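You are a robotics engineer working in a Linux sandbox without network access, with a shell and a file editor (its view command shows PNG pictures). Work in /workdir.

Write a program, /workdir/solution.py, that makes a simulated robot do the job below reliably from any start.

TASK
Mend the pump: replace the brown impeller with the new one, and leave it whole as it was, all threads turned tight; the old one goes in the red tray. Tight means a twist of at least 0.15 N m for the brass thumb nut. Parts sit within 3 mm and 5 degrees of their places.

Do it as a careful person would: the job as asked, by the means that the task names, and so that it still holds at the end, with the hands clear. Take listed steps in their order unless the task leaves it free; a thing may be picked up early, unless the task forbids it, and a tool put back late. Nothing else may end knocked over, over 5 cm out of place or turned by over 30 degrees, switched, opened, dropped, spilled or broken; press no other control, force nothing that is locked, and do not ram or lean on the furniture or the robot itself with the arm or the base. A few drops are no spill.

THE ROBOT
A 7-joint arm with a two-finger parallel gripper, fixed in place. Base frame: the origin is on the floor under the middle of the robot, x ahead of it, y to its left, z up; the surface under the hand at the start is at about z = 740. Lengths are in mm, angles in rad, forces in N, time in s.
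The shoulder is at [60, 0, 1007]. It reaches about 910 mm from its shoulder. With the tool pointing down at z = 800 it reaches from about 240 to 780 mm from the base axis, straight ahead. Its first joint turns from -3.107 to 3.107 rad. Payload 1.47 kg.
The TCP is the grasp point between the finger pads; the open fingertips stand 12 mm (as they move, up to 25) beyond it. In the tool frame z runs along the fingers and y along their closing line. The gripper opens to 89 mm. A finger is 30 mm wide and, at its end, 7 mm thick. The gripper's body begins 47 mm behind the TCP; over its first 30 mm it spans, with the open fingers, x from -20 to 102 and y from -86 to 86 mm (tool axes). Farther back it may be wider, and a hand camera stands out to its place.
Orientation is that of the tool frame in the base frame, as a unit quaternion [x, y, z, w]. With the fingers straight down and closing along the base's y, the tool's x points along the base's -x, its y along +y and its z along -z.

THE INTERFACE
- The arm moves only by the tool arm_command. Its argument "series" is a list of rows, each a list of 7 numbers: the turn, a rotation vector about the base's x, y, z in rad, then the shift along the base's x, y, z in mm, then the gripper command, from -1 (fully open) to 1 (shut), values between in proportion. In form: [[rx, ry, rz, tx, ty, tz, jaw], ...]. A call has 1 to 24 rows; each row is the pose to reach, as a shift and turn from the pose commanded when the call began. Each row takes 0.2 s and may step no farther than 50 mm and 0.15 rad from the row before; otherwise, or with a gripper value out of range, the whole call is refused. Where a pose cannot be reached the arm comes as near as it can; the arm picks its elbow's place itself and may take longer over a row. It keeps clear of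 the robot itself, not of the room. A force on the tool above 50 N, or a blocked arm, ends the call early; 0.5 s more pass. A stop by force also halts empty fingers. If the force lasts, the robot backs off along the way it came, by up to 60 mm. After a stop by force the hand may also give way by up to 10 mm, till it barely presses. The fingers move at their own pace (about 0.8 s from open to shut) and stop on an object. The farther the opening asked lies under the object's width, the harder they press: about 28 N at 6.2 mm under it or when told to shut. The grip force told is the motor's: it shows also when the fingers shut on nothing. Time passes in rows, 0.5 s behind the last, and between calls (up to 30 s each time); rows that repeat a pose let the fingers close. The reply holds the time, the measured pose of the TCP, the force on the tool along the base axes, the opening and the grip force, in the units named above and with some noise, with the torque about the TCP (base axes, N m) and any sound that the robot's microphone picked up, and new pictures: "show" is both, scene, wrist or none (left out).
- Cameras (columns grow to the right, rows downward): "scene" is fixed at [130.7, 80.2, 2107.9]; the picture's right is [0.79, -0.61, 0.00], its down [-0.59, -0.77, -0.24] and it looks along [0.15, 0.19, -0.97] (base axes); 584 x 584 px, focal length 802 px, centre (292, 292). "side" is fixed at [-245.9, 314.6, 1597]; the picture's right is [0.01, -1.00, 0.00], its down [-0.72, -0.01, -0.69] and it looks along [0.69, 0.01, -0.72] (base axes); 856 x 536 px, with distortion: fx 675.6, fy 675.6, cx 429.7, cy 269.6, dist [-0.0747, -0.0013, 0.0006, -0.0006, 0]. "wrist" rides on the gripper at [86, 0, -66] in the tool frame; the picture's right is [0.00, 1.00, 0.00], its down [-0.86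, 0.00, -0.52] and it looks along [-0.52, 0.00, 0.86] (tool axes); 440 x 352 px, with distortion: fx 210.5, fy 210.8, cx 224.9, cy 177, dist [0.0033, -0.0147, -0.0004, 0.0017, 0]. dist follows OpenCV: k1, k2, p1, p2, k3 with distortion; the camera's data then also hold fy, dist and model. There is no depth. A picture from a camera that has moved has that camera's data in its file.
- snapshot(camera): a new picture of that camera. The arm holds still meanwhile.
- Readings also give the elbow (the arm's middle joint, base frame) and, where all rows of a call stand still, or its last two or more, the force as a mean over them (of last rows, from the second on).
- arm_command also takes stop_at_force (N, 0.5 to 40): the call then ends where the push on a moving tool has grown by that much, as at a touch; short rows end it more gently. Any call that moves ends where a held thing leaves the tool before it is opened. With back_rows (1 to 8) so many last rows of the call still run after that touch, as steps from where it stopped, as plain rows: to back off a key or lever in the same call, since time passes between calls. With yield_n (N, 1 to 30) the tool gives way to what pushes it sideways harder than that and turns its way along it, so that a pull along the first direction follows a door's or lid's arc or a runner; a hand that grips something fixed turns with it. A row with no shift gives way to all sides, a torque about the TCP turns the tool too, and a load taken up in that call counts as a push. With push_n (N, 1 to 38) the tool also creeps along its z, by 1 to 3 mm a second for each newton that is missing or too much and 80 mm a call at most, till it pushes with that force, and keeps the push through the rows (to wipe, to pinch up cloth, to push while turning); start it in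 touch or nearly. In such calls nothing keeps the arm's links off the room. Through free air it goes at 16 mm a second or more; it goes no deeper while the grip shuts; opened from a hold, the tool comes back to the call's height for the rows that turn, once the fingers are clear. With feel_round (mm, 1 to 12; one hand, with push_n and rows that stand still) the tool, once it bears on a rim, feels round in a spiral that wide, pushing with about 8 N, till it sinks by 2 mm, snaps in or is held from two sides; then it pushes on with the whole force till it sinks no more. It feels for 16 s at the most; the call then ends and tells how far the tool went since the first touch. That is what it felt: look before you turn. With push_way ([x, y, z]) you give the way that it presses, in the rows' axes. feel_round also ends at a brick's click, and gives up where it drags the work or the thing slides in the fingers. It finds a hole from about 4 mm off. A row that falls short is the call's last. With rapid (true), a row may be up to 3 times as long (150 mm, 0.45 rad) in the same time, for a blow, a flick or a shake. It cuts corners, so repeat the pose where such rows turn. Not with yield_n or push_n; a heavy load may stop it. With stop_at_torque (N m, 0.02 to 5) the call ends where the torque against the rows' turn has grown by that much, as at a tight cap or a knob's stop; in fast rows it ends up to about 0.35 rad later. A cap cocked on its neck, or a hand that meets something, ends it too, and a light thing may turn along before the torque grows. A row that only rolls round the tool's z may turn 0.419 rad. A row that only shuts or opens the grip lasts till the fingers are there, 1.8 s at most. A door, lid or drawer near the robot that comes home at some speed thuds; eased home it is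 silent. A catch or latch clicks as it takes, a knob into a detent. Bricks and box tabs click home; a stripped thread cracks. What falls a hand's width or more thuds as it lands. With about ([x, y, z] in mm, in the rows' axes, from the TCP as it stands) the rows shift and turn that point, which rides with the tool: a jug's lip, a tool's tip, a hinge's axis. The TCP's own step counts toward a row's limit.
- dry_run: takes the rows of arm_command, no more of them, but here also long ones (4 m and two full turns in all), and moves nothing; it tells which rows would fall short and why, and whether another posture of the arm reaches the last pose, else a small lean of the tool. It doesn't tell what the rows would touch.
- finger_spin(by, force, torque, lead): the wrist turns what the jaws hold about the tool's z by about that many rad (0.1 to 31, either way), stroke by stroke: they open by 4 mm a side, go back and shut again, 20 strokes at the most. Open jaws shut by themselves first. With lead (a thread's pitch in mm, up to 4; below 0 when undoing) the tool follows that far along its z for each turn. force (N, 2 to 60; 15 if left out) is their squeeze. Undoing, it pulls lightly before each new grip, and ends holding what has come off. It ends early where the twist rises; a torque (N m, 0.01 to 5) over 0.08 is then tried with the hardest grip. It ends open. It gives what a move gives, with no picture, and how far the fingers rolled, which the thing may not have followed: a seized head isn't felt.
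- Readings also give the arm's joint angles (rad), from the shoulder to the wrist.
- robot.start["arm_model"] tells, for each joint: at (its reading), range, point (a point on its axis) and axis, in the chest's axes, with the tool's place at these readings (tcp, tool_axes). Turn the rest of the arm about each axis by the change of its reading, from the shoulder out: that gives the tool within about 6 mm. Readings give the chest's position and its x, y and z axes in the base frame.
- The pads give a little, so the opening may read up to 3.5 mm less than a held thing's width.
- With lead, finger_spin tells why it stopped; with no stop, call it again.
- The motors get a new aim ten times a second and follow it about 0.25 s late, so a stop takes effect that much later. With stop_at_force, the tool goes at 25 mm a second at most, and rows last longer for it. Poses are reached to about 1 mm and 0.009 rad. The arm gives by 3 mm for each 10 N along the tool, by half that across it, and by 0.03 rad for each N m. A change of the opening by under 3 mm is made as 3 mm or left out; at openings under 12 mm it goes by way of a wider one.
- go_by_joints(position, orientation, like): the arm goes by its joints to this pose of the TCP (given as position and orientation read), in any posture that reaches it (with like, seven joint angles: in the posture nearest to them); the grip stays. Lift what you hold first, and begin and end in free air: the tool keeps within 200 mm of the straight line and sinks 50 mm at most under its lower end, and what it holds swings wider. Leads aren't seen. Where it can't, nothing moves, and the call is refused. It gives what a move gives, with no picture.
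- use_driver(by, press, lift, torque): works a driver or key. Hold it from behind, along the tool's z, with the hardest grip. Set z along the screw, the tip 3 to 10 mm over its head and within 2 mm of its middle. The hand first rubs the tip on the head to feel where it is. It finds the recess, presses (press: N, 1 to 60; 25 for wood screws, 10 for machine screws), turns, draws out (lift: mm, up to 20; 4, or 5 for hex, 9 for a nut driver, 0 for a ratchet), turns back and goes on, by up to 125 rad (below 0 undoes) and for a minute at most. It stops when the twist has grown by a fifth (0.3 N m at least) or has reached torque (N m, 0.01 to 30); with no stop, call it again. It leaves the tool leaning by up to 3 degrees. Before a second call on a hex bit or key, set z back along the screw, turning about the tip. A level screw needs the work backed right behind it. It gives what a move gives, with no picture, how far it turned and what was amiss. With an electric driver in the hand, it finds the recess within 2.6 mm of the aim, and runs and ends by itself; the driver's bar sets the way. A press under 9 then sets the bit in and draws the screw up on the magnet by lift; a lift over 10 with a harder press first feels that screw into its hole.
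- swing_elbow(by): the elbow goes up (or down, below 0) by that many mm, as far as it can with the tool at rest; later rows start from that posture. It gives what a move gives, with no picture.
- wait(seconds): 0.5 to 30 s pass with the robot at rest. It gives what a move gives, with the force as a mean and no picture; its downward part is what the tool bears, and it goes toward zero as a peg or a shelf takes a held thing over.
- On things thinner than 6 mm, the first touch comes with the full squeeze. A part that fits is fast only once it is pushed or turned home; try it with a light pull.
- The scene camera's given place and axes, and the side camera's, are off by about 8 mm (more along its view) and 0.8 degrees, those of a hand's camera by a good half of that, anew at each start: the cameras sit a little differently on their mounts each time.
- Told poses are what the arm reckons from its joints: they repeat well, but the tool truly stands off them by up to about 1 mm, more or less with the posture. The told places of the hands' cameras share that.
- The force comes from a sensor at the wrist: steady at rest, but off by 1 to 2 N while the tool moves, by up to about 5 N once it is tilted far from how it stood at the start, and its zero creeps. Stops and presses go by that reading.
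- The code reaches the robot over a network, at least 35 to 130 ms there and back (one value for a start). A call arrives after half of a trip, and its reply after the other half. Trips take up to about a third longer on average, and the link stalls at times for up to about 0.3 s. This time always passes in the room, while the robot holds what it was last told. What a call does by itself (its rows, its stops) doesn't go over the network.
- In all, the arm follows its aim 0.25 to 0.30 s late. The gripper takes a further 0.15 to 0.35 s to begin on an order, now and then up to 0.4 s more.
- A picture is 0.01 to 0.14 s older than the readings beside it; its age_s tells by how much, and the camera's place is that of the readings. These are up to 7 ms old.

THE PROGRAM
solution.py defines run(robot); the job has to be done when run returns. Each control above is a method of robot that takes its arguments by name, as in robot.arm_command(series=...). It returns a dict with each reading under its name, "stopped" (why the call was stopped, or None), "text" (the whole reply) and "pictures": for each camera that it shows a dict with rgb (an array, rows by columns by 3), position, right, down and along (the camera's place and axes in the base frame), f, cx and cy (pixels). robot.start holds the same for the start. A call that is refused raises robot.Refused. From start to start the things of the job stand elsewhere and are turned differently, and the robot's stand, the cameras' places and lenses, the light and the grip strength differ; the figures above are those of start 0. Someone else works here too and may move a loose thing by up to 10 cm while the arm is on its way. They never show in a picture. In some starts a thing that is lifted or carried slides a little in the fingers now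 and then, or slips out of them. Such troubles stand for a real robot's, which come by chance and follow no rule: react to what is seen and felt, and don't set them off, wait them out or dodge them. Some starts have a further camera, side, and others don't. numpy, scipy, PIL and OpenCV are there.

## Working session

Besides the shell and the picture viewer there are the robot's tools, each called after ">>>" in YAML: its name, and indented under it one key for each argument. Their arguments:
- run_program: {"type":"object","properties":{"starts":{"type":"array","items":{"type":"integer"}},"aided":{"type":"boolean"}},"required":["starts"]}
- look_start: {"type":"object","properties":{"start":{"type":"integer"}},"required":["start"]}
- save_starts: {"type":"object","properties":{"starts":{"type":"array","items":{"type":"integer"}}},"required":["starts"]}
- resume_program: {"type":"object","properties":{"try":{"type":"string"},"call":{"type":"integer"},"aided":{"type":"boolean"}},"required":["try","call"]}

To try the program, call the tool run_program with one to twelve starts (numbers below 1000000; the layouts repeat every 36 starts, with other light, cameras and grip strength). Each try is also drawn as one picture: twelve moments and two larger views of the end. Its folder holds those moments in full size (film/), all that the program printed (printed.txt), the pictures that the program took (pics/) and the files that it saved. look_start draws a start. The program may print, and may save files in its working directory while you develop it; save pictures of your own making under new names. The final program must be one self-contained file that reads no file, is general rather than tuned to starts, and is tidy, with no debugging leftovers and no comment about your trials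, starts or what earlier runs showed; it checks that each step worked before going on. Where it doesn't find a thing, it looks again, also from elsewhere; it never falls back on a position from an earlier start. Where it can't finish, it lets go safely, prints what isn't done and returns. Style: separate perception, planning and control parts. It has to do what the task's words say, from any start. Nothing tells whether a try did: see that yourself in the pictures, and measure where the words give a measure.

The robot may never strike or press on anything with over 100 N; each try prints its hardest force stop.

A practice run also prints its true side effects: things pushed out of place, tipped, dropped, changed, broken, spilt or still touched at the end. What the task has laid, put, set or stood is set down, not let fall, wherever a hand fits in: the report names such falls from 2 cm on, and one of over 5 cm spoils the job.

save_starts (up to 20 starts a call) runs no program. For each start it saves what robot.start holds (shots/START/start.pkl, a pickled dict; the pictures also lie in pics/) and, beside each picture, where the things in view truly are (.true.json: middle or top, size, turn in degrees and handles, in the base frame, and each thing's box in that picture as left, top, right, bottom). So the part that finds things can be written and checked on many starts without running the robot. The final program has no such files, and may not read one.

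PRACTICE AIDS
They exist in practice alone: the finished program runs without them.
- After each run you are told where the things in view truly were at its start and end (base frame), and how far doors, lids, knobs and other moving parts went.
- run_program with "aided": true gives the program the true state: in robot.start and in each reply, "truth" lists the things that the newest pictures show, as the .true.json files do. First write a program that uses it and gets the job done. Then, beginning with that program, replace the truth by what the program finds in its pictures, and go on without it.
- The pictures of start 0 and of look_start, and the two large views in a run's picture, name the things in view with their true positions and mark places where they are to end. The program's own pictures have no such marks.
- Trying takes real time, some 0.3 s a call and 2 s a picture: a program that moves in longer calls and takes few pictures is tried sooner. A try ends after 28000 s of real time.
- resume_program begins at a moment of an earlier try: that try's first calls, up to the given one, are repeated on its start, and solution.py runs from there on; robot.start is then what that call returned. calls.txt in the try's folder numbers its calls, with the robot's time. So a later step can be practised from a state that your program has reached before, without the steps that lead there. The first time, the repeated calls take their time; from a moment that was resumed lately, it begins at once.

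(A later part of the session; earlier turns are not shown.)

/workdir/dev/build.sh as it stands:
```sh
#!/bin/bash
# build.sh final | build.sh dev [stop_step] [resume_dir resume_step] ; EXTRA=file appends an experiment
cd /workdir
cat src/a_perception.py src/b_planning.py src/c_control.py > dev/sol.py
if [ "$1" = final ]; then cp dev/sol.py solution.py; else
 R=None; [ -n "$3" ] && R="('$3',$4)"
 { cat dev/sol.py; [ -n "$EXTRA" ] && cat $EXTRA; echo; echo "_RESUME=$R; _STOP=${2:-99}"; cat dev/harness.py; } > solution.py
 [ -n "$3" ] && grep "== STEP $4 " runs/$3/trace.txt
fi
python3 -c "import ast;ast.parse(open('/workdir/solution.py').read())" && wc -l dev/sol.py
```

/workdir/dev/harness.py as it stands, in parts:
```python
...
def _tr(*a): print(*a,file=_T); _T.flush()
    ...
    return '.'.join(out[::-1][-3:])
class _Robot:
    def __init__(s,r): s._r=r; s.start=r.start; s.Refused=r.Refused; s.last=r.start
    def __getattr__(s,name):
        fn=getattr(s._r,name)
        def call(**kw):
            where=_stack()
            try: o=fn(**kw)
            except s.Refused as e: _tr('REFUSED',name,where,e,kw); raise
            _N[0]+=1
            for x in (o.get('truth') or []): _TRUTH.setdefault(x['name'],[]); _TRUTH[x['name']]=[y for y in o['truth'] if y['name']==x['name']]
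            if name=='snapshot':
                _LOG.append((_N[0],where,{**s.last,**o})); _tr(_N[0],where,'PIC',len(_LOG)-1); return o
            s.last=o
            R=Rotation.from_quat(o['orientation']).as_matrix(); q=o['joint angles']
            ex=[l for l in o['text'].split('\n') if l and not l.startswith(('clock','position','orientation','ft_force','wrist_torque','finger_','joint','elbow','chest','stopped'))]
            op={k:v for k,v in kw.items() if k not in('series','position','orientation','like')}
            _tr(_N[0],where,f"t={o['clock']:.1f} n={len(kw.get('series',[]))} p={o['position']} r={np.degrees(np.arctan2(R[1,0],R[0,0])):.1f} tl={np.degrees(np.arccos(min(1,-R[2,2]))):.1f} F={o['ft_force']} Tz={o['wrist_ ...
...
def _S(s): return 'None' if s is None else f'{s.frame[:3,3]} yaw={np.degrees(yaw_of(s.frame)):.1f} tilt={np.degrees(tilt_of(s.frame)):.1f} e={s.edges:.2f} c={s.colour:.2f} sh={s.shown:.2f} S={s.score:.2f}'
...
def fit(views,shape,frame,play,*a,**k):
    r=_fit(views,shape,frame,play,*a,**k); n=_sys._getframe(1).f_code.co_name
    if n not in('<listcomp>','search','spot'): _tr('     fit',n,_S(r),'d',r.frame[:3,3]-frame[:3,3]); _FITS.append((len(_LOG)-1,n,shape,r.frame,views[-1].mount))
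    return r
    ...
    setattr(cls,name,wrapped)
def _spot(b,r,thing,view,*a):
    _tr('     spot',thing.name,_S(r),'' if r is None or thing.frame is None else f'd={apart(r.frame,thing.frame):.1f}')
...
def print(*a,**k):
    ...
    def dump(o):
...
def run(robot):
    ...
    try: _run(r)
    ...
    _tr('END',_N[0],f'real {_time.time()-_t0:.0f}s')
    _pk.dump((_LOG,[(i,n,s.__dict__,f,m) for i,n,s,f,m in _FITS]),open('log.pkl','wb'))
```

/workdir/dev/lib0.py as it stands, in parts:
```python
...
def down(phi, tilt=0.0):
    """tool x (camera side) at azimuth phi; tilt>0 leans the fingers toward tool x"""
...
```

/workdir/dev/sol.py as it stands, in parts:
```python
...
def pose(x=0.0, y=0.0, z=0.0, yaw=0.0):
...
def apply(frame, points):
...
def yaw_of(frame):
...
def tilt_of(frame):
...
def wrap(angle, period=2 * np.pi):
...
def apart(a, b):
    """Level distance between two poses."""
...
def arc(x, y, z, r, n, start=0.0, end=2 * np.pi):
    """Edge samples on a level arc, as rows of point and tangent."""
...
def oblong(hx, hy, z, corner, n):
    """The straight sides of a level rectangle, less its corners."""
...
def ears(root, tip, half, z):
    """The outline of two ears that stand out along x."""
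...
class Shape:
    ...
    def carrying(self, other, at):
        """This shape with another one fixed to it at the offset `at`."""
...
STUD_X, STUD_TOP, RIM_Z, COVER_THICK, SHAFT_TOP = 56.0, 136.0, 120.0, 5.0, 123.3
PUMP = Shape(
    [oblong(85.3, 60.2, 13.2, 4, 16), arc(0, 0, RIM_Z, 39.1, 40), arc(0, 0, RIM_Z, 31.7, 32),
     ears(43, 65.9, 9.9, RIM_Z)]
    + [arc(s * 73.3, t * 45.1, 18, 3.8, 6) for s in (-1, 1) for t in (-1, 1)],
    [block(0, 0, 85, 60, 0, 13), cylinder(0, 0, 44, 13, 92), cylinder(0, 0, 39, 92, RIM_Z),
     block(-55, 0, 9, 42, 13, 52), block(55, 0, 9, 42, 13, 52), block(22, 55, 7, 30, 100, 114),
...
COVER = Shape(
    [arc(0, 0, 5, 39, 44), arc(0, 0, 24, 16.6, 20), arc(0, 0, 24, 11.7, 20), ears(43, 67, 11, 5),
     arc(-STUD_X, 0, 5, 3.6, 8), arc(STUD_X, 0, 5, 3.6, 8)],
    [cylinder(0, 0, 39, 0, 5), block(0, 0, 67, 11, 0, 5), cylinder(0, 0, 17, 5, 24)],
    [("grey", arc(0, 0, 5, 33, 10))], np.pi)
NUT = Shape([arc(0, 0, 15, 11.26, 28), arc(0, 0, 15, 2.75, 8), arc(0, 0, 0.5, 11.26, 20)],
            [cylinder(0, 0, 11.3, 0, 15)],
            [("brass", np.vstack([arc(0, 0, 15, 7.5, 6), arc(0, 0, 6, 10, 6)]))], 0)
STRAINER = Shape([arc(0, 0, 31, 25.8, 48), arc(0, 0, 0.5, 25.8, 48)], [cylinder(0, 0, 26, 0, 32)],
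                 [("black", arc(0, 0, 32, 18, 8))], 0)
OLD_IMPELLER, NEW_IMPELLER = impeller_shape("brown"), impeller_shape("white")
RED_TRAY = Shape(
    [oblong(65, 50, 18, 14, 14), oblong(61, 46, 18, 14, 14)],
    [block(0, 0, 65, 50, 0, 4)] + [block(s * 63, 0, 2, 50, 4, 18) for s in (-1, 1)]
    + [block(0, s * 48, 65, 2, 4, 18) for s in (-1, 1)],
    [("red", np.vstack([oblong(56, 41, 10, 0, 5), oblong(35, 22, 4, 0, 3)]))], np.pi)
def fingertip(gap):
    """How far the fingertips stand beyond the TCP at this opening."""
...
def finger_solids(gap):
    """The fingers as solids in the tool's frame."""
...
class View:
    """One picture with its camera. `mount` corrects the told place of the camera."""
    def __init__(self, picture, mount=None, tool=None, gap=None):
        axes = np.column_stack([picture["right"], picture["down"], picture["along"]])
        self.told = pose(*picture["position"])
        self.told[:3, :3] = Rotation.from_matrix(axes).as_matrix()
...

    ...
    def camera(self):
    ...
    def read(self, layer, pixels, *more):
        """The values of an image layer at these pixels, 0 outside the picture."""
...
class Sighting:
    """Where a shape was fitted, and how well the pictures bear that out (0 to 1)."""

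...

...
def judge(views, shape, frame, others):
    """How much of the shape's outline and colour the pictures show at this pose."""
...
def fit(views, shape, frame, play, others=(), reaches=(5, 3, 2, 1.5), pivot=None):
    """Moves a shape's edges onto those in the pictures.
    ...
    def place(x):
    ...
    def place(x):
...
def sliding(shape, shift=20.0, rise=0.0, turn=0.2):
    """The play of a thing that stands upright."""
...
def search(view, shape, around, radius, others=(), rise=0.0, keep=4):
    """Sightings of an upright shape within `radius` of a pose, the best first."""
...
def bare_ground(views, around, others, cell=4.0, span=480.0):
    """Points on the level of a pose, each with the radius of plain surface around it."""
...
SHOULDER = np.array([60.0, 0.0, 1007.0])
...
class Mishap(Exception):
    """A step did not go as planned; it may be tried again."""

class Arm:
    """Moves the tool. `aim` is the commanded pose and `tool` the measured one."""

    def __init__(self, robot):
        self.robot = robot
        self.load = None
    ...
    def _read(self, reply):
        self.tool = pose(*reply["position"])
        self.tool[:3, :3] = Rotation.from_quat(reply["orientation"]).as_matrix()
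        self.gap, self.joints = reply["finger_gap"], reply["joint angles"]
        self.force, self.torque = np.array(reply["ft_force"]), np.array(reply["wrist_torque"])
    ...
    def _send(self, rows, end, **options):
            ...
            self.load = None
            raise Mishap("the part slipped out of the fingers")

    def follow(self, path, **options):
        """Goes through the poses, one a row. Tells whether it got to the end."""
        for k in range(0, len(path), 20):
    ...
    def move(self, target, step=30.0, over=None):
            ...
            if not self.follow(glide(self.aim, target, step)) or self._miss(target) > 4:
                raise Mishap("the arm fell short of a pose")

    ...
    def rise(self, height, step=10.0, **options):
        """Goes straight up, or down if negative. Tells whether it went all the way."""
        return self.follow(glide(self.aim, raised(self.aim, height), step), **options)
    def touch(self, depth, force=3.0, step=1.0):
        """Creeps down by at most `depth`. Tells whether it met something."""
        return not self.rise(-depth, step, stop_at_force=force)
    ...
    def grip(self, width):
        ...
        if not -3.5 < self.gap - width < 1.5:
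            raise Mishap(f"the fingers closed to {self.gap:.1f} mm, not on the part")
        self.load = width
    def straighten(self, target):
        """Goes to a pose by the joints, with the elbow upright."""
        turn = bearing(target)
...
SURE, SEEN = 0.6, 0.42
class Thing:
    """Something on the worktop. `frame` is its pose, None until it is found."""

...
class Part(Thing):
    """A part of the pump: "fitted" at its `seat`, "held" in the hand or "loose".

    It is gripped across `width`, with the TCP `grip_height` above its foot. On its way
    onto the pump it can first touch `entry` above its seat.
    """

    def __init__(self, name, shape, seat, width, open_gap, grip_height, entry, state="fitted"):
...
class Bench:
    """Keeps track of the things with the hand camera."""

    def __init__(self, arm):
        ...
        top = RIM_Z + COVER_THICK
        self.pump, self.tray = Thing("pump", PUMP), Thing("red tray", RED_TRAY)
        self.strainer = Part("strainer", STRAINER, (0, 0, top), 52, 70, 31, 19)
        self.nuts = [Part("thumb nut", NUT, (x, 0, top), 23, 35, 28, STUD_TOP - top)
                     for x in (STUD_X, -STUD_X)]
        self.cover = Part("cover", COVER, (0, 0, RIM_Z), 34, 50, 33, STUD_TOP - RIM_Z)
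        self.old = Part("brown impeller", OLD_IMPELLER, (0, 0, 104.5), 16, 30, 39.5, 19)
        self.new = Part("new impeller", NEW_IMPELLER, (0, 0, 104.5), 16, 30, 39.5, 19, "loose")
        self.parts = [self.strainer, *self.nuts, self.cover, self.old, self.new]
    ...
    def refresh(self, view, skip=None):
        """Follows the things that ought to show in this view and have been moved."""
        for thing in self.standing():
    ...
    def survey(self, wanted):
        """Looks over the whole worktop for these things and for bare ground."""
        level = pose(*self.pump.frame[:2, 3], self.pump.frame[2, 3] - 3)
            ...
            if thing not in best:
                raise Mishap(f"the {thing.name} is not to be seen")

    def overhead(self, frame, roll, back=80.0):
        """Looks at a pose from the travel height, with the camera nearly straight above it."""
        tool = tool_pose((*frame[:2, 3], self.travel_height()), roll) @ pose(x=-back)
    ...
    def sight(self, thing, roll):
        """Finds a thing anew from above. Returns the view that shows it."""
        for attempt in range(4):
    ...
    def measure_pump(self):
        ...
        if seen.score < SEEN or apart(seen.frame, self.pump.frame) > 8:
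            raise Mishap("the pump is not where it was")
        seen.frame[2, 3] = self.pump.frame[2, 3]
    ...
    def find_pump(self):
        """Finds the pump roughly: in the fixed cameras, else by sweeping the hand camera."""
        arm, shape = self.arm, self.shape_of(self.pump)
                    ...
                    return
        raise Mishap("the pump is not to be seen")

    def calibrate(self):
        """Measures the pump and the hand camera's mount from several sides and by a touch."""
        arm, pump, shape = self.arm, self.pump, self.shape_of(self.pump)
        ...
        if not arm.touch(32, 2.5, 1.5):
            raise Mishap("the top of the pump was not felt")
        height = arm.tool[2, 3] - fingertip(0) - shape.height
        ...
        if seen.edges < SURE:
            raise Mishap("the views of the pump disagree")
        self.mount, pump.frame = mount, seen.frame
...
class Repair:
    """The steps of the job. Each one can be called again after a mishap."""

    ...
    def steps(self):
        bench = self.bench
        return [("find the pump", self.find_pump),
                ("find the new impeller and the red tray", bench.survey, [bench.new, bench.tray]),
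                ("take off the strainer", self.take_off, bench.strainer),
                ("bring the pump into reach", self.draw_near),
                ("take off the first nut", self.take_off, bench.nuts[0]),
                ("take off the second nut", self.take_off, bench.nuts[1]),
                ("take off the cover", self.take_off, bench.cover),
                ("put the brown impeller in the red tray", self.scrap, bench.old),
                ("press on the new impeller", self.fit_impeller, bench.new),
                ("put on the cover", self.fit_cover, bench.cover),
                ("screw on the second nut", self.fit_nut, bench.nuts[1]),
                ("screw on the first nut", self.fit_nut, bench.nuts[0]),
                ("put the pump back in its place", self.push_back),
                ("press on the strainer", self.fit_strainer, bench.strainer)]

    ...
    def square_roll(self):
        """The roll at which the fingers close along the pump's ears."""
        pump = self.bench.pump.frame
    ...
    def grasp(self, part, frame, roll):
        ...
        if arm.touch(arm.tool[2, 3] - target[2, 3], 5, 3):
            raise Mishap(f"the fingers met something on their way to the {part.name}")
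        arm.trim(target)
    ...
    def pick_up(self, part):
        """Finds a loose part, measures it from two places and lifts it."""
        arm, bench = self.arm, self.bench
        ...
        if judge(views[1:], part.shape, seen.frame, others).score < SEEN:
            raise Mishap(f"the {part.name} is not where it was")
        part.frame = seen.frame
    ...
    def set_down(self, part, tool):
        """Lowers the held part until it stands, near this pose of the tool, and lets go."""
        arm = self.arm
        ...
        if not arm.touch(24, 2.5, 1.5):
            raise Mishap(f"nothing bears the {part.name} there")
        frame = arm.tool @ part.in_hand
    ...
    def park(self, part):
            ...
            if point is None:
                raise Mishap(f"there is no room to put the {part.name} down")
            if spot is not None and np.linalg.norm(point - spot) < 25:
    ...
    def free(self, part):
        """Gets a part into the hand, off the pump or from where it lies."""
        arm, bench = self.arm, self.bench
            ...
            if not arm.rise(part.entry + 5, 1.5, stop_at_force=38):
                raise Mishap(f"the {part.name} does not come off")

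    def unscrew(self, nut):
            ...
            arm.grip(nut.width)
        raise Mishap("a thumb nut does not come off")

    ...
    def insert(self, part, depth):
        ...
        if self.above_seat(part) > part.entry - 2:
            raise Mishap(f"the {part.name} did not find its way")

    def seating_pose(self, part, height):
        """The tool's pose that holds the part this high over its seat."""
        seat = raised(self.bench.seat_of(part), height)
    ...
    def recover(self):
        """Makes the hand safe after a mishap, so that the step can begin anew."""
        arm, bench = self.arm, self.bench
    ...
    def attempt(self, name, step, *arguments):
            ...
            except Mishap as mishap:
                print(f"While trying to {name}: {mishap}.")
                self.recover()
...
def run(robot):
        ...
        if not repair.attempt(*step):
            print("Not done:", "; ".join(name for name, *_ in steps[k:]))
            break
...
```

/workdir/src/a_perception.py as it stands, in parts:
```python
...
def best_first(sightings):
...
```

```bash
cd /workdir && cat > src/b_planning.py <<'EOF'


# ======================================================================================
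# Planning
# ======================================================================================

WORKTOP = 743.0
ROLL_LIMIT = 2.6


def bearing(frame):
    """The compass direction from the shoulder to a pose."""
    return np.arctan2(frame[1, 3] - SHOULDER[1], frame[0, 3] - SHOULDER[0])


def twist(tool):
    """The tool's roll, counted from the direction in which the arm reaches."""
    return wrap(yaw_of(tool) - bearing(tool))


def tool_pose(point, roll):
    return pose(*point, roll) @ np.diag([1.0, -1.0, -1.0, 1.0])


def tool_over(frame, height, roll):
    return tool_pose(frame[:3, 3] + (0, 0, height), roll)


def raised(frame, height):
    return pose(z=height) @ frame


def spare_reach(tool):
    """How much farther out the arm could hold the tool in this attitude."""
    wrist = tool[:3, 3] - 247 * tool[:3, 2] - SHOULDER
    return 76 + np.sqrt(max(649 ** 2 - wrist[2] ** 2, 0)) - np.linalg.norm(wrist[:2])


def drawn_in(tool, spare=8.0):
    """The pose itself, or the nearest one on the way to the shoulder that is in reach."""
    short = max(0.0, spare - spare_reach(tool))
    return pose(*(-short * np.array([np.cos(bearing(tool)), np.sin(bearing(tool))]))) @ tool


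def lifted(tool, height):
    """The pose in reach above this one that is at least at the given height."""
    return drawn_in(raised(tool, max(0.0, height - tool[2, 3])))


def leaned(tool, spare=16.0):
    """The pose with its fingers leaning outward by as much as it takes to reach it."""
    out, axis = tool.copy(), np.array([np.sin(bearing(tool)), -np.cos(bearing(tool)), 0])
    for angle in np.arange(0, 0.6, 0.02):
        out[:3, :3] = Rotation.from_rotvec(angle * axis).as_matrix() @ tool[:3, :3]
        if spare_reach(out) >= spare:
            break
    return out


def holding(in_hand, frame, roll, period=0.0):
    """The tool's pose that holds a part at `frame`, turned to suit this roll.

    With a period, the part is only turned by whole periods.
    """
    back = np.linalg.inv(in_hand)
    turn = wrap(roll - yaw_of(frame @ back))
    return frame @ pose(yaw=turn - wrap(turn, period) if period else turn) @ back


def glide(start, end, step):
    """Poses from start to end, one a row. The roll keeps away from the wrist's stop."""
    swing = twist(end) - twist(start) + wrap(bearing(end) - bearing(start))
    rest = Rotation.from_matrix((pose(yaw=-swing) @ end)[:3, :3] @ start[:3, :3].T).as_rotvec()
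    shift = end[:3, 3] - start[:3, 3]
    rows = np.ceil(max(np.linalg.norm(shift) / step, (abs(swing) + np.linalg.norm(rest)) / 0.14, 1))
    path = []
    for t in np.arange(1, rows + 1) / rows:
        frame = pose(*(start[:3, 3] + t * shift), t * swing)
        frame[:3, :3] = frame[:3, :3] @ Rotation.from_rotvec(t * rest).as_matrix() @ start[:3, :3]
        path.append(frame)
    return path


def route(start, corner, end, step):
    """Poses from start to end, pausing at the corner."""
    lead_in = glide(start, corner, step) + [corner] if np.abs(corner - start).max() > 0.5 else []
    return lead_in + glide(corner, end, step)


def outline(frame, solids):
    """Points along the upper edges of solids."""
    return apply(frame, np.vstack([
        (arc(0, 0, top, hx, 24) if is_round else oblong(hx, hy, top, 0, int(hx / 3) + 2))[:, :3]
        + (x, y, 0) for is_round, x, y, hx, hy, _, top in solids]))


def clearance(tool, gap, obstacles):
    """How near the hand comes to the obstacle points on its way down; below 0 it hits them."""
    x, y, z = apply(np.linalg.inv(tool), obstacles).T
    hand = [(-15, 15, gap / 2 + 8, fingertip(gap)), (-18, 18, gap / 2 + 19, fingertip(gap) - 18),
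            (-18, 18, gap / 2 + 48, -18), (-24, 24, 58, -44), (-32, 32, 58, -75),
            (0, 104, 22, -46), (-60, 0, 22, -68), (-45, 45, 45, -125)]
    return min(np.max([back - x, x - front, np.abs(y) - half, z - tip], 0).min()
               for back, front, half, tip in hand)


def choose_hold(frame, holds, roll, obstacles):
    """A pose of the tool over `frame` and its opening, from a list of (height, opening).

    The first hold that leaves the hand room wins, at the roll nearest to the given one.
    """
    if spare_reach(tool_over(frame, holds[0][0] + 50, 0)) < 8:
        options = [(leaned(tool_over(frame, height + 3, bearing(frame))), gap)
                   for height, gap in holds]
    else:
        options = [(tool_over(frame, height, roll + 0.2 * k), gap)
                   for height, gap in holds for k in sorted(range(-15, 16), key=abs)]
    return max((option for option in options if abs(twist(option[0])) < ROLL_LIMIT),
               key=lambda option: min(clearance(*option, obstacles), 12))


def choose_parking(ground, part, roll, near, obstacles):
    """A bare spot close to `near` where the part and the hand have room."""
    points, room = ground
    for point in sorted(points[room > part.shape.radius + 22],
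                        key=lambda p: np.linalg.norm(p[:2] - near[:2, 3]))[::3]:
        tool = tool_pose(point + (0, 0, part.grip_height), roll)
        if (spare_reach(tool) > 55 and abs(twist(tool)) < ROLL_LIMIT
                and np.linalg.norm((obstacles - point)[:, :2], axis=1).min() > part.shape.radius + 40
                and clearance(tool, part.open_gap, obstacles) > 30):
            return pose(*point)
    return None


def survey_poses(around, height):
    """Places from which the hand camera looks over the worktop on both sides of a pose."""
    ahead = bearing(around)
    frame = pose(*around[:2, 3], height, ahead)
    return [drawn_in(tool_pose(apply(frame, (out, side, 0)), ahead + turn), 15)
            for out, side, turn in ((-70, 90, -1.3), (-30, 20, -0.3), (-80, -130, 0.9),
                                    (-50, -230, 1.5), (-100, -310, 0.6))]
EOF
cat > src/c_control.py <<'EOF'


# ======================================================================================
# Control: the arm
# ======================================================================================

class Mishap(Exception):
    """A step did not go as planned; it may be tried again."""


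class Arm:
    """Moves the tool. `aim` is the commanded pose and `tool` the measured one.

    `load` is the width of what the fingers hold, and `sounds` collects what was heard.
    """

    def __init__(self, robot):
        self.robot, self.load, self.sounds = robot, None, ""
        self._read(robot.start)
        self.aim, self.opening = self.tool, self.gap

    def _read(self, reply):
        self.tool = pose(*reply["position"])
        self.tool[:3, :3] = Rotation.from_quat(reply["orientation"]).as_matrix()
        self.gap, self.stopped, self.text = reply["finger_gap"], reply["stopped"], reply["text"]
        self.sounds += " ".join(re.findall(r"heard: (.*)", self.text))

    def _call(self, control, **arguments):
        try:
            self._read(control(**arguments))
        except self.robot.Refused as refusal:
            raise Mishap(f"the robot refused a move ({refusal})") from None

    def _check_load(self):
        if self.load is not None and self.gap < self.load - 4:
            self.load = None
            raise Mishap("the part slipped out of the fingers")

    def _send(self, path, **options):
        jaw = float(np.clip(1 - self.opening / 44.5, -1, 1))
        series = [[*Rotation.from_matrix(frame[:3, :3] @ self.aim[:3, :3].T).as_rotvec().tolist(),
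                   *(frame[:3, 3] - self.aim[:3, 3]).tolist(), jaw] for frame in path]
        self._call(self.robot.arm_command, series=series, **options)
        if self.stopped and "row's line" in self.stopped:
            way = path[-1][:3, 3] - self.aim[:3, 3]
            share = (self.tool[:3, 3] - self.aim[:3, 3]) @ way / (way @ way)
            self.aim = pose(*(share * way)) @ self.aim
        else:
            self.aim = self.tool if self.stopped or "push_n" in options else path[-1]
        self._check_load()

    def follow(self, path, **options):
        """Goes through the poses, one a row. Tells whether it got to the end."""
        for k in range(0, len(path), 24):
            self._send(path[k:k + 24], **options)
            if self.stopped:
                return False
        return True

    def move(self, target, step=30.0, by_way_of=None, **options):
        """Goes to a pose through free air."""
        corner = self.aim if by_way_of is None else by_way_of
        for _ in range(2):
            if not self.follow(route(self.aim, corner, target, step), **options):
                raise Mishap("the hand met something on its way")
            turn = Rotation.from_matrix(target[:3, :3] @ self.tool[:3, :3].T).magnitude()
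            if np.linalg.norm(target[:3, 3] - self.tool[:3, 3]) < 3 and turn < 0.035:
                return
            corner = self.aim = self.tool
        raise Mishap("the arm fell short of a pose")

    def rise(self, height, step=10.0, **options):
        """Goes straight up, or down if negative. Tells whether it went all the way."""
        return self.follow(glide(self.aim, raised(self.aim, height), step), **options)

    def touch(self, depth, force=3.0, step=1.0):
        """Creeps down by at most `depth`. Tells whether it met something."""
        return not self.rise(-depth, step, stop_at_force=force)

    def push(self, force, rows=12, **options):
        self._send([self.aim] * rows, push_n=force, **options)

    def open(self, gap):
        self.load = None
        if abs(gap - self.opening) > 1:
            self.opening = gap
            self._send([self.aim])

    def grip(self, width):
        self.open(width - 12)
        if not -3.5 < self.gap - width < 1.5:
            raise Mishap(f"the fingers closed to {self.gap:.1f} mm, not on the part")
        self.load = width

    def screw(self, turns, pitch, **options):
        """Turns the gripped nut, clockwise if positive. Returns the turns made.

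        The fingers end open, unless the nut has come off its thread.
        """
        self._call(self.robot.finger_spin, by=float(np.clip(2 * np.pi * turns, -31, 31)),
                   lead=float(np.sign(turns) * pitch), force=30, **options)
        self.aim = self.tool
        if "come off" not in self.text:
            self.load, self.opening = None, self.gap
        return float(re.search(r"fingers rolled: (\S+)", self.text).group(1)) / (2 * np.pi)

    def straighten(self, target):
        """Goes to a pose by the joints, with the elbow upright."""
        self._call(self.robot.go_by_joints, position=target[:3, 3].tolist(),
                   orientation=Rotation.from_matrix(target[:3, :3]).as_quat().tolist(),
                   like=[float(bearing(target)), 0.2, 0.0, 1.7, 0.0, 1.2, float(-twist(target))])
        self.aim = self.tool if self.stopped else target
        self._check_load()

    def picture(self, camera):
        return self.robot.snapshot(camera=camera)["pictures"][camera]


# ======================================================================================
# Control: what is where
# ======================================================================================

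class Thing:
    """Something on the worktop. `frame` is its pose, None until it is found."""

    def __init__(self, name, shape):
        self.name, self.shape, self.frame, self.state = name, shape, None, "loose"


class Part(Thing):
    """A part of the pump: "fitted" at its `seat`, "held" in the hand or "loose".

    It is gripped across `width`, with the TCP `grip_height` above its foot. On its way
    onto the pump it can first touch `entry` above its seat. A fitted part that is not
    yet home stands `proud` above its seat.
    """

    def __init__(self, name, shape, seat, width, grip_height, entry, state="fitted"):
        super().__init__(name, shape)
        self.seat, self.width, self.grip_height = np.array(seat, float), width, grip_height
        self.entry, self.state, self.open_gap = entry, state, width + 13
        self.in_hand, self.proud = None, 0.0

    def holds(self):
        """Heights of the TCP and openings for picking the part up, the best first."""
        highest = self.shape.height + fingertip(self.width) - 9
        return [(self.grip_height, self.open_gap), (self.grip_height, self.width + 8),
                (max(self.grip_height, highest), self.width + 8)]


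class Bench:
    """Keeps track of the things with the hand camera."""

    def __init__(self, arm):
        self.arm, self.mount, self.ground, self.views = arm, pose(), None, []
        top = RIM_Z + COVER_THICK
        self.pump, self.tray = Thing("pump", PUMP), Thing("red tray", RED_TRAY)
        self.strainer = Part("strainer", STRAINER, (0, 0, top), 52, 32, 19)
        self.nuts = [Part("thumb nut", NUT, (x, 0, top), 23, 29, STUD_TOP - top)
                     for x in (STUD_X, -STUD_X)]
        self.cover = Part("cover", COVER, (0, 0, RIM_Z), 34, 33, STUD_TOP - RIM_Z)
        self.old = Part("brown impeller", OLD_IMPELLER, (0, 0, 104.5), 16, 39.5, 19)
        self.new = Part("new impeller", NEW_IMPELLER, (0, 0, 104.5), 16, 39.5, 19, "loose")
        self.parts = [self.strainer, *self.nuts, self.cover, self.old, self.new]

    # ---- What is known

    def shape_of(self, thing):
        shape = thing.shape
        for part in self.parts if thing is self.pump else ():
            if part.state == "fitted":
                shape = shape.carrying(part.shape, part.seat + (0, 0, part.proud))
        return shape

    def seat_of(self, part):
        return self.pump.frame @ pose(*part.seat)

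    def standing(self, but=None):
        return [thing for thing in (self.pump, self.tray, *self.parts)
                if thing.state == "loose" and thing.frame is not None and thing is not but]

    def held(self):
        return next((part for part in self.parts if part.state == "held"), None)

    def others(self, but=None):
        return [(thing.frame, self.shape_of(thing).solids) for thing in self.standing(but)]

    def obstacles(self, but=None):
        return np.vstack([outline(*other) for other in self.others(but)])

    def unclaimed(self, part, sightings):
        """The first of the sightings that is not where another part stands."""
        places = [other.frame for other in self.standing(part)
                  if isinstance(other, Part) and isinstance(part, Part)]
        return next((seen for seen in sightings if seen.score > SEEN
                     and all(apart(seen.frame, place) > 15 for place in places)), None)

    # ---- Getting about

    def square_roll(self):
        """The roll at which the fingers close along the pump's ears."""
        pump = self.pump.frame
        return bearing(pump) + wrap(yaw_of(pump) + np.pi / 2 - bearing(pump), np.pi)

    def travel_height(self):
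        part = self.held()
        hang = 25 if part is None else part.in_hand[2, 3]
        return self.pump.frame[2, 3] + self.shape_of(self.pump).height + hang + 22

    def travel(self, target):
        """Goes over everything to a pose, and feels its way on the last leg down."""
        arm, height = self.arm, self.travel_height()
        arm.move(lifted(target, height), 30 if self.held() else 45, lifted(arm.aim, height))
        if target[2, 3] < height - 1:
            arm.move(target, 6, stop_at_force=12)

    def settle(self):
        """Rises clear of everything and brings the elbow upright."""
        arm = self.arm
        top = lifted(arm.aim, self.travel_height() + 40)
        arm.move(top, 20, raised(arm.aim, min(20, top[2, 3] - arm.aim[2, 3])))
        arm.straighten(drawn_in(tool_pose(top[:3, 3], self.square_roll()), 20))

    # ---- Looking

    def look(self):
        arm, part = self.arm, self.held()
        hand = [(arm.tool, finger_solids(arm.gap))]
        hand += [] if part is None else [(arm.tool @ part.in_hand, part.shape.solids)]
        return View(arm.picture("wrist"), self.mount, hand)

    def overhead(self, frame, roll, back=60.0):
        """Looks at a pose from the travel height, with the camera nearly straight above it."""
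        tool = tool_pose((*frame[:2, 3], self.travel_height()), roll) @ pose(x=-back)
        self.travel(drawn_in(tool, 12))
        return self.look()

    def spot(self, thing, view):
        """The best sighting of a thing in one view, at or near its last place."""
        shape, others = self.shape_of(thing), self.others(thing)
        found = [fit([view], shape, thing.frame, sliding(shape), others)]
        if found[0].score < SURE:
            found += search(view, shape, thing.frame, 140, others, 0 if thing is self.pump else 4)
        return self.unclaimed(thing, best_first(found))

    def refresh(self, view, but=None):
        """Follows the things that ought to show in this view and have been moved."""
        for thing in self.standing(but):
            if judge([view], self.shape_of(thing), thing.frame, self.others(thing)).shown > 0.35:
                seen = self.spot(thing, view)
                if seen and seen.score > SURE and apart(seen.frame, thing.frame) > 3:
                    thing.frame = seen.frame

    def survey(self, wanted):
        """Looks over the whole worktop for these things and for bare ground."""
        level, views, self.views = raised(self.pump.frame, -3), self.views, []
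        for tool in survey_poses(level, self.travel_height() + 60):
            self.travel(tool)
            views.append(self.look())
        self.ground = bare_ground(views[-5:], level, self.others())
        for thing in wanted:
            found = locate(views, self.shape_of(thing), level, 520, self.others(thing))
            seen = self.unclaimed(thing, found)
            if seen is None:
                raise Mishap(f"the {thing.name} is not to be seen")
            thing.frame = seen.frame

    def sight(self, thing):
        """Finds a thing anew from above. Returns the view that shows it."""
        for attempt in range(5):
            if attempt == 3 or thing.frame is None:
                self.survey([thing])
            view = self.overhead(thing.frame, self.square_roll() + (0, 0.7, -0.7)[attempt % 3])
            self.refresh(view, thing)
            seen = self.spot(thing, view)
            if seen:
                moved, thing.frame = apart(seen.frame, thing.frame), seen.frame
                if moved < 8:
                    return view
        raise Mishap(f"the {thing.name} is not to be seen")

    def measure_pump(self):
        """Fits the pump closely from where the hand is, above all its rim. Returns the view."""
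        view, pump = self.look(), self.pump
        seen = fit([view], self.shape_of(pump), pump.frame, (20, 20, 0.3, 0.003, 0.003, 0.2),
                   self.others(pump), pivot=raised(pump.frame, RIM_Z))
        if seen.score < SEEN or apart(seen.frame, pump.frame) > 8:
            raise Mishap("the pump is not where it was")
        middle = apply(seen.frame, (0, 0, RIM_Z))
        pump.frame = pose(*middle[:2], pump.frame[2, 3], yaw_of(seen.frame))
        return view

    def measure_held(self, part, view):
        """Fits how the part sits in the fingers, and checks that it has not slid."""
        tool, view.hand = self.arm.tool, view.hand[:1]
        frame, pads = tool @ part.in_hand, tool @ pose(z=15)
        turn = 0.03 if part.shape.period else 0
        free = fit([view], part.shape, frame, (3, 0.3, 3, 0, 0.1, turn), (), (6, 4, 3, 2, 1.5), pads)
        seen = fit([view], part.shape, frame, (0.5, 0.3, 0.2, 0, 0, turn), (), (2, 1.5), pads)
        if tilt_of(frame) > 0.05 or free.edges > seen.edges + 0.2:
            raise Mishap(f"the {part.name} sits askew in the fingers")
        part.in_hand = np.linalg.inv(tool) @ seen.frame

    def find_pump(self):
        """Finds the pump roughly: in the fixed cameras, else by sweeping the hand camera."""
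        arm, shape = self.arm, self.shape_of(self.pump)
        scene = View(arm.picture("scene"))
        eye, along = scene.camera[:3, 3], scene.camera[:3, 2]
        middle = pose(*(eye + along * (WORKTOP - eye[2]) / along[2]))
        views = [scene] + [View(arm.picture(name)) for name in arm.robot.start["pictures"]
                           if name == "side"]
        for tool in [None] + survey_poses(middle, WORKTOP + 330):
            if tool is not None:
                arm.straighten(tool)
                views = [self.look(), View(arm.picture("scene"))]
            for view in views:
                found = search(view, shape, middle, 700, rise=15)
                if found and found[0].score > SEEN:
                    frame = found[0].frame
                    self.pump.frame = pose(*frame[:2, 3], WORKTOP, yaw_of(frame))
                    return
        raise Mishap("the pump is not to be seen")

    def calibrate(self):
        """Measures the pump and the hand camera's mount from several sides and by a touch."""
        arm, pump, shape = self.arm, self.pump, self.shape_of(self.pump)
        ahead, self.mount, views, frames = bearing(pump.frame), pose(), [], []
        arm.open(89)
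        arm.straighten(drawn_in(tool_over(pump.frame, 290, ahead + 1.2) @ pose(x=-40), 20))
        for turn, back, height in ((1.2, 40, 270), (1.9, 0, 215), (0.7, 55, 210), (-0.6, 0, 230),
                                   (-1.9, 45, 215), (-1.0, 10, 205), (0, 20, 210)):
            self.travel(drawn_in(tool_over(pump.frame, height, ahead + turn) @ pose(x=-back), 12))
            view = self.look()
            found = search(view, shape, pump.frame, 30 if views else 160, rise=10, keep=3)
            if found and found[0].score > SURE:
                views.append(view)
                frames.append(found[0].frame)
                pump.frame = found[0].frame
        if len(views) < 4:
            raise Mishap("the pump is not where it was")
        height = np.median([frame[2, 3] for frame in frames])
        pump.frame = calibrate(views, shape, frames, height)[1].frame
        arm.open(0)
        top = drawn_in(tool_over(pump.frame, shape.height + fingertip(0) + 16, ahead), 6)
        self.travel(top)
        if not arm.touch(32, 2.5, 1.5):
            raise Mishap("the top of the pump was not felt")
        height = arm.tool[2, 3] - fingertip(0) - shape.height
        arm.move(top)
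        mount, seen = calibrate(views, shape, frames, height)
        if seen.edges < SURE:
            raise Mishap("the views of the pump disagree")
        self.mount, pump.frame, self.views = mount, seen.frame, views


# ======================================================================================
# Control: the job
# ======================================================================================

PITCH = 1.0
THREAD = 6.0
TIGHT = 0.25


class Repair:
    """The steps of the job. Each one can be called again after a mishap."""

    def __init__(self, robot):
        self.arm = Arm(robot)
        self.bench = Bench(self.arm)
        self.dragged = np.zeros(3)

    def steps(self):
        bench = self.bench
        return [("find the pump", self.find_pump),
                ("find the new impeller and the red tray", bench.survey, [bench.new, bench.tray]),
                ("take off the strainer", self.take_off, bench.strainer),
                ("take off the first nut", self.take_off, bench.nuts[0]),
                ("take off the second nut", self.take_off, bench.nuts[1]),
                ("take off the cover", self.take_off, bench.cover),
                ("put the brown impeller in the red tray", self.scrap, bench.old),
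                ("press on the new impeller", self.press_on, bench.new),
                ("put on the cover", self.put_on, bench.cover),
                ("screw on the second nut", self.screw_on, bench.nuts[1]),
                ("screw on the first nut", self.screw_on, bench.nuts[0]),
                ("put the pump back in its place", self.push_back),
                ("press on the strainer", self.press_on, bench.strainer),
                ("see that the brown impeller is in the red tray", self.scrap, bench.old)]

    def find_pump(self):
        self.bench.find_pump()
        self.bench.calibrate()

    # ---- Taking hold

    def grasp(self, part, frame, tool):
        """Comes down from just above a part whose pose is known and closes on it."""
        arm = self.arm
        arm.move(raised(tool, part.shape.height + fingertip(arm.gap) + 4
                        - (tool[2, 3] - frame[2, 3])), 6, stop_at_force=8)
        if arm.touch(arm.aim[2, 3] - tool[2, 3], 5, 3):
            if arm.tool[2, 3] - fingertip(arm.gap) > frame[2, 3] + part.shape.height - 7:
                raise Mishap(f"the fingers met something on their way to the {part.name}")
            arm.rise(1)
        arm.grip(part.width)
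        part.in_hand = np.linalg.inv(arm.tool) @ frame
        part.in_hand[1, 3] = 0

    def grasp_fitted(self, part):
        arm, bench = self.arm, self.bench
        arm.open(part.open_gap)
        bench.sight(bench.pump)
        hover = part.proud + part.shape.height + fingertip(part.open_gap) + 18
        bench.travel(drawn_in(tool_over(bench.seat_of(part), hover, bench.square_roll())))
        bench.measure_pump()
        frame = raised(bench.seat_of(part), part.proud)
        self.grasp(part, frame, tool_over(frame, part.grip_height, bench.square_roll()))

    def pick_up(self, part):
        """Finds a loose part, measures it from two places and lifts it."""
        arm, bench = self.arm, self.bench
        views = [bench.sight(part)]
        roll = bench.square_roll()
        if part.shape.period:
            roll += wrap(yaw_of(part.frame) - yaw_of(bench.pump.frame), part.shape.period)
        tool, gap = choose_hold(part.frame, part.holds(), roll, bench.obstacles(part))
        hold = np.linalg.inv(pose(*part.frame[:3, 3])) @ tool
        arm.open(gap)
        bench.travel(raised(tool, part.shape.height + fingertip(gap) + 20 - hold[2, 3]))
        views.append(bench.look())
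        others = bench.others(part)
        seen = fit(views, part.shape, part.frame, sliding(part.shape, rise=8), others,
                   (8, 5, 3, 2, 1.5))
        if judge(views[1:], part.shape, seen.frame, others).score < SEEN:
            raise Mishap(f"the {part.name} is not where it was")
        part.frame = seen.frame
        self.grasp(part, part.frame, pose(*part.frame[:3, 3]) @ hold)
        part.state = "held"
        arm.rise(15, 5)

    # ---- Letting go

    def set_down(self, part, tool):
        """Lowers the held part until it stands, near this pose of the tool, and lets go."""
        arm = self.arm
        self.bench.travel(raised(tool, 20))
        if not arm.touch(32, 2.5, 1.5):
            raise Mishap(f"nothing bears the {part.name} there")
        frame = arm.tool @ part.in_hand
        arm.open(part.open_gap)
        part.state, part.frame = "loose", pose(*frame[:3, 3], yaw_of(frame))
        arm.rise(part.shape.height + 12)

    def park(self, part):
        bench, roll, spot = self.bench, self.bench.square_roll(), None
        for _ in range(4):
            last, spot = spot, choose_parking(bench.ground, part, roll, bench.pump.frame,
                                              bench.obstacles())
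            if spot is None:
                raise Mishap(f"there is no room to put the {part.name} down")
            if last is not None and apart(spot, last) < 25:
                break
            bench.refresh(bench.overhead(spot, roll, 0))
        try:
            self.set_down(part, holding(part.in_hand, spot, roll))
        except Mishap:
            points, room = bench.ground
            room[np.linalg.norm(points - spot[:3, 3], axis=1) < 50] = 0
            raise

    def in_tray(self, part):
        bench = self.bench
        bench.sight(bench.tray)
        bench.sight(part)
        offset = apply(np.linalg.inv(bench.tray.frame), part.frame[:3, 3])
        return (np.abs(offset[:2]) < (42, 27)).all()

    def scrap(self, part):
        bench = self.bench
        if part.state == "loose" and self.in_tray(part):
            return
        self.free(part)
        bench.sight(bench.tray)
        tray = bench.tray.frame
        shortfall = max(0.0, 25 - spare_reach(tool_over(tray, 60, 0)))
        toward = apply(np.linalg.inv(tray), SHOULDER)[:2]
        offset = np.clip(toward / np.linalg.norm(toward) * shortfall, (-22, -9), (22, 9))
        tool, _ = choose_hold(tray @ pose(*offset, 4), [(part.in_hand[2, 3], part.open_gap)],
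                              bench.square_roll(), bench.obstacles(bench.tray))
        self.set_down(part, tool)
        if not self.in_tray(part):
            raise Mishap(f"the {part.name} is not in the red tray")

    # ---- Taking apart

    def take_off(self, part):
        self.free(part)
        self.park(part)

    def free(self, part):
        """Gets a part into the hand, off the pump or from where it lies."""
        arm, bench = self.arm, self.bench
        if part.state == "loose":
            self.pick_up(part)
        if part.state == "fitted":
            if part in bench.nuts:
                self.unscrew(part)
            else:
                self.grasp_fitted(part)
            if not arm.rise(part.entry - part.proud + 5, 1.5, stop_at_force=40):
                raise Mishap(f"the {part.name} does not come off")
            part.state = "held"
            if part in bench.nuts:
                bench.settle()

    def unscrew(self, nut):
        self.draw_near()
        self.grasp_fitted(nut)
        for _ in range(5):
            nut.proud -= PITCH * self.arm.screw(-5, PITCH)
            nut.proud = min(nut.proud, THREAD)
            if self.arm.load is not None:
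                return
            self.arm.grip(nut.width)
        raise Mishap("a thumb nut does not come off")

    def drag(self, shift):
        """Slides the pump over the worktop by the spigot of its cover."""
        arm, bench = self.arm, self.bench
        self.grasp_fitted(bench.cover)
        start = arm.tool[:3, 3]
        arm.follow(glide(arm.aim, pose(*shift) @ arm.aim, 1.5), stop_at_force=20)
        went = (arm.tool[:3, 3] - start) * (1, 1, 0)
        self.dragged, bench.pump.frame = self.dragged + went, pose(*went) @ bench.pump.frame
        arm.open(bench.cover.open_gap)
        arm.rise(25)

    def draw_near(self):
        """Brings the pump nearer if one of its nuts is out of reach."""
        bench = self.bench
        tools = [tool_over(bench.seat_of(nut), nut.grip_height + 20, 0) for nut in bench.nuts]
        shift = max((drawn_in(tool, 18)[:3, 3] - tool[:3, 3] for tool in tools), key=np.linalg.norm)
        if np.linalg.norm(shift) > 8:
            self.drag(shift)

    def push_back(self):
        if np.linalg.norm(self.dragged) > 3:
            self.drag(-self.dragged)

    # ---- Putting together

    def seating_pose(self, part, height):
        """The tool's pose that holds the part this high over its seat."""
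        return holding(part.in_hand, raised(self.bench.seat_of(part), height),
                       self.bench.square_roll(), part.shape.period)

    def above_seat(self, part):
        return (self.arm.tool @ part.in_hand)[2, 3] - self.bench.seat_of(part)[2, 3]

    def insert(self, part):
        """Picks a part up afresh, finds its way onto the pump and lowers it till it bears."""
        arm, bench = self.arm, self.bench
        if part.state == "held":
            self.park(part)
        if part in bench.nuts:
            self.draw_near()
        self.pick_up(part)
        bench.sight(bench.pump)
        bench.travel(self.seating_pose(part, part.entry + 10))
        bench.measure_held(part, bench.measure_pump())
        for offset in [(0, 0), *arc(0, 0, 0, 0.9, 5)[::-1, :2]]:
            arm.move(pose(*offset) @ self.seating_pose(part, part.entry + 2.5))
            arm.touch(part.entry + 5)
            if self.above_seat(part) < part.entry - 2.5:
                return
        arm.push(8, 5, feel_round=4)
        if self.above_seat(part) > part.entry - 2.5:
            raise Mishap(f"the {part.name} did not find its way")

    def leave(self, part, proud):
        self.arm.open(part.open_gap)
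        part.state, part.proud = "fitted", proud
        self.arm.rise(part.shape.height + 8, 5)

    def put_on(self, part):
        self.insert(part)
        if self.above_seat(part) > 1:
            self.arm.push(6, yield_n=2)
        if self.above_seat(part) > 2.5:
            raise Mishap(f"the {part.name} does not go down")
        self.leave(part, 0.0)

    def press_on(self, part):
        """Sets a push fit on its place, then presses it home with the shut fingers."""
        arm, bench = self.arm, self.bench
        if part.state != "fitted":
            arm.sounds = ""
            self.insert(part)
            arm.push(8, yield_n=2)
            if self.above_seat(part) > part.entry - 5:
                raise Mishap(f"the {part.name} does not go down")
            self.leave(part, max(0.0, self.above_seat(part)))
        else:
            bench.sight(bench.pump)
        top = tool_over(bench.seat_of(part), part.shape.height + fingertip(0), bench.square_roll())
        arm.open(0)
        arm.move(raised(top, part.proud + 6), 6, stop_at_force=8)
        if not arm.touch(part.proud + 10):
            raise Mishap(f"the {part.name} was not felt")
        for force in (12, 25, 38):
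            if "snap" not in arm.sounds:
                arm.push(force)
        if "snap" not in arm.sounds:
            arm.rise(-22, 1)
        part.proud = arm.tool[2, 3] - top[2, 3]
        bench.settle()
        if part.proud > 2.5:
            self.free(part)
            raise Mishap(f"the {part.name} does not go home")
        part.proud = 0.0

    def screw_on(self, nut):
        """Sets a nut on its stud and turns it down until it is tight."""
        arm, bench = self.arm, self.bench
        if nut.state != "fitted":
            self.insert(nut)
            self.leave(nut, THREAD)
        self.grasp_fitted(nut)
        left, tight = nut.proud, False
        for _ in range(6):
            if not tight and left > -2.5:
                left -= PITCH * arm.screw((left + 3) / PITCH, PITCH, torque=TIGHT)
                nut.proud, tight = max(left, 0.0), "torque asked" in arm.text
        arm.open(nut.open_gap)
        bench.settle()
        if not tight or left > 2:
            nut.proud = nut.proud if tight else THREAD / 2
            self.free(nut)
            raise Mishap("a thumb nut does not run down its thread")
        nut.proud = 0.0

    # ---- Mishaps

    def recover(self):
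        """Makes the hand safe after a mishap, so that the step can begin anew."""
        arm, bench = self.arm, self.bench
        part = bench.held()
        if part is not None and arm.load is None:
            part.state, part.frame = "loose", None
        if bench.held() is None and arm.gap > 5:
            arm.open(min(89, max(arm.opening, arm.gap + 8)))
        if bench.pump.frame is not None:
            bench.settle()

    def attempt(self, name, step, *arguments):
        for tries in range(7):
            try:
                if tries:
                    self.recover()
                step(*arguments)
                return True
            except Mishap as mishap:
                print(f"While trying to {name}: {mishap}.")
        return False

    def finish(self):
        """Puts down what is still in the hand and draws the hand clear."""
        self.recover()
        if self.bench.held() is not None:
            self.park(self.bench.held())
            self.bench.settle()


def run(robot):
    repair = Repair(robot)
    steps = repair.steps()
    for k, step in enumerate(steps):
        if not repair.attempt(*step):
            print("Not done:", "; ".join(name for name, *_ in steps[k:]))
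            break
    repair.attempt("draw the hand clear", repair.finish)
EOF
python3 - <<'EOF'
p='/workdir/dev/harness.py'; s=open(p).read()
s=s.replace("def _spot(b,r,thing,view,*a):","""_locate=locate
def locate(views,shape,*a):
    r=_locate(views,shape,*a)
    for x in r[:3]: _tr('     locate',_S(x))
    return r
def _spot(b,r,thing,view,*a):""")
s=s.replace("not in('<listcomp>','search','spot')","not in('<listcomp>','<genexpr>','search','spot','locate')")
s=s.replace("""_LOG.append((_N[0],where,{**s.last,**o})); _tr(_N[0],where,'PIC',len(_LOG)-1); return o""","""_LOG.append((_N[0],where,{**s.last,**o})); _tr(_N[0],where,'PIC',len(_LOG)-1); _moves(o); return o""")
s=s.replace("class _Robot:","""_LAST={}
def _moves(o):
    by={}
    for x in o.get('truth') or []:
        if 'centre' in x: by.setdefault(x['name'],[]).append(x)
    for n,xs in by.items():
        for x in xs:
            c=np.array(x['centre']); old=_LAST.setdefault(n,[])
            if not any(np.linalg.norm(c-p)<6 and abs(x.get('tilt',0)-t)<5 for p,t in old[-3:]):
                _tr('     TRUE',n,c,x['yaw'],x.get('tilt')); old.append((c,x.get('tilt',0)))
class _Robot:""")
s=s.replace("_pk.dump((_LOG,","_pk.dump((_LOG,")
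open(p,'w').write(s)
EOF
dev/build.sh dev; python3 -m pyflakes dev/sol.py 2>/dev/null
```

```text
1312 dev/sol.py
```

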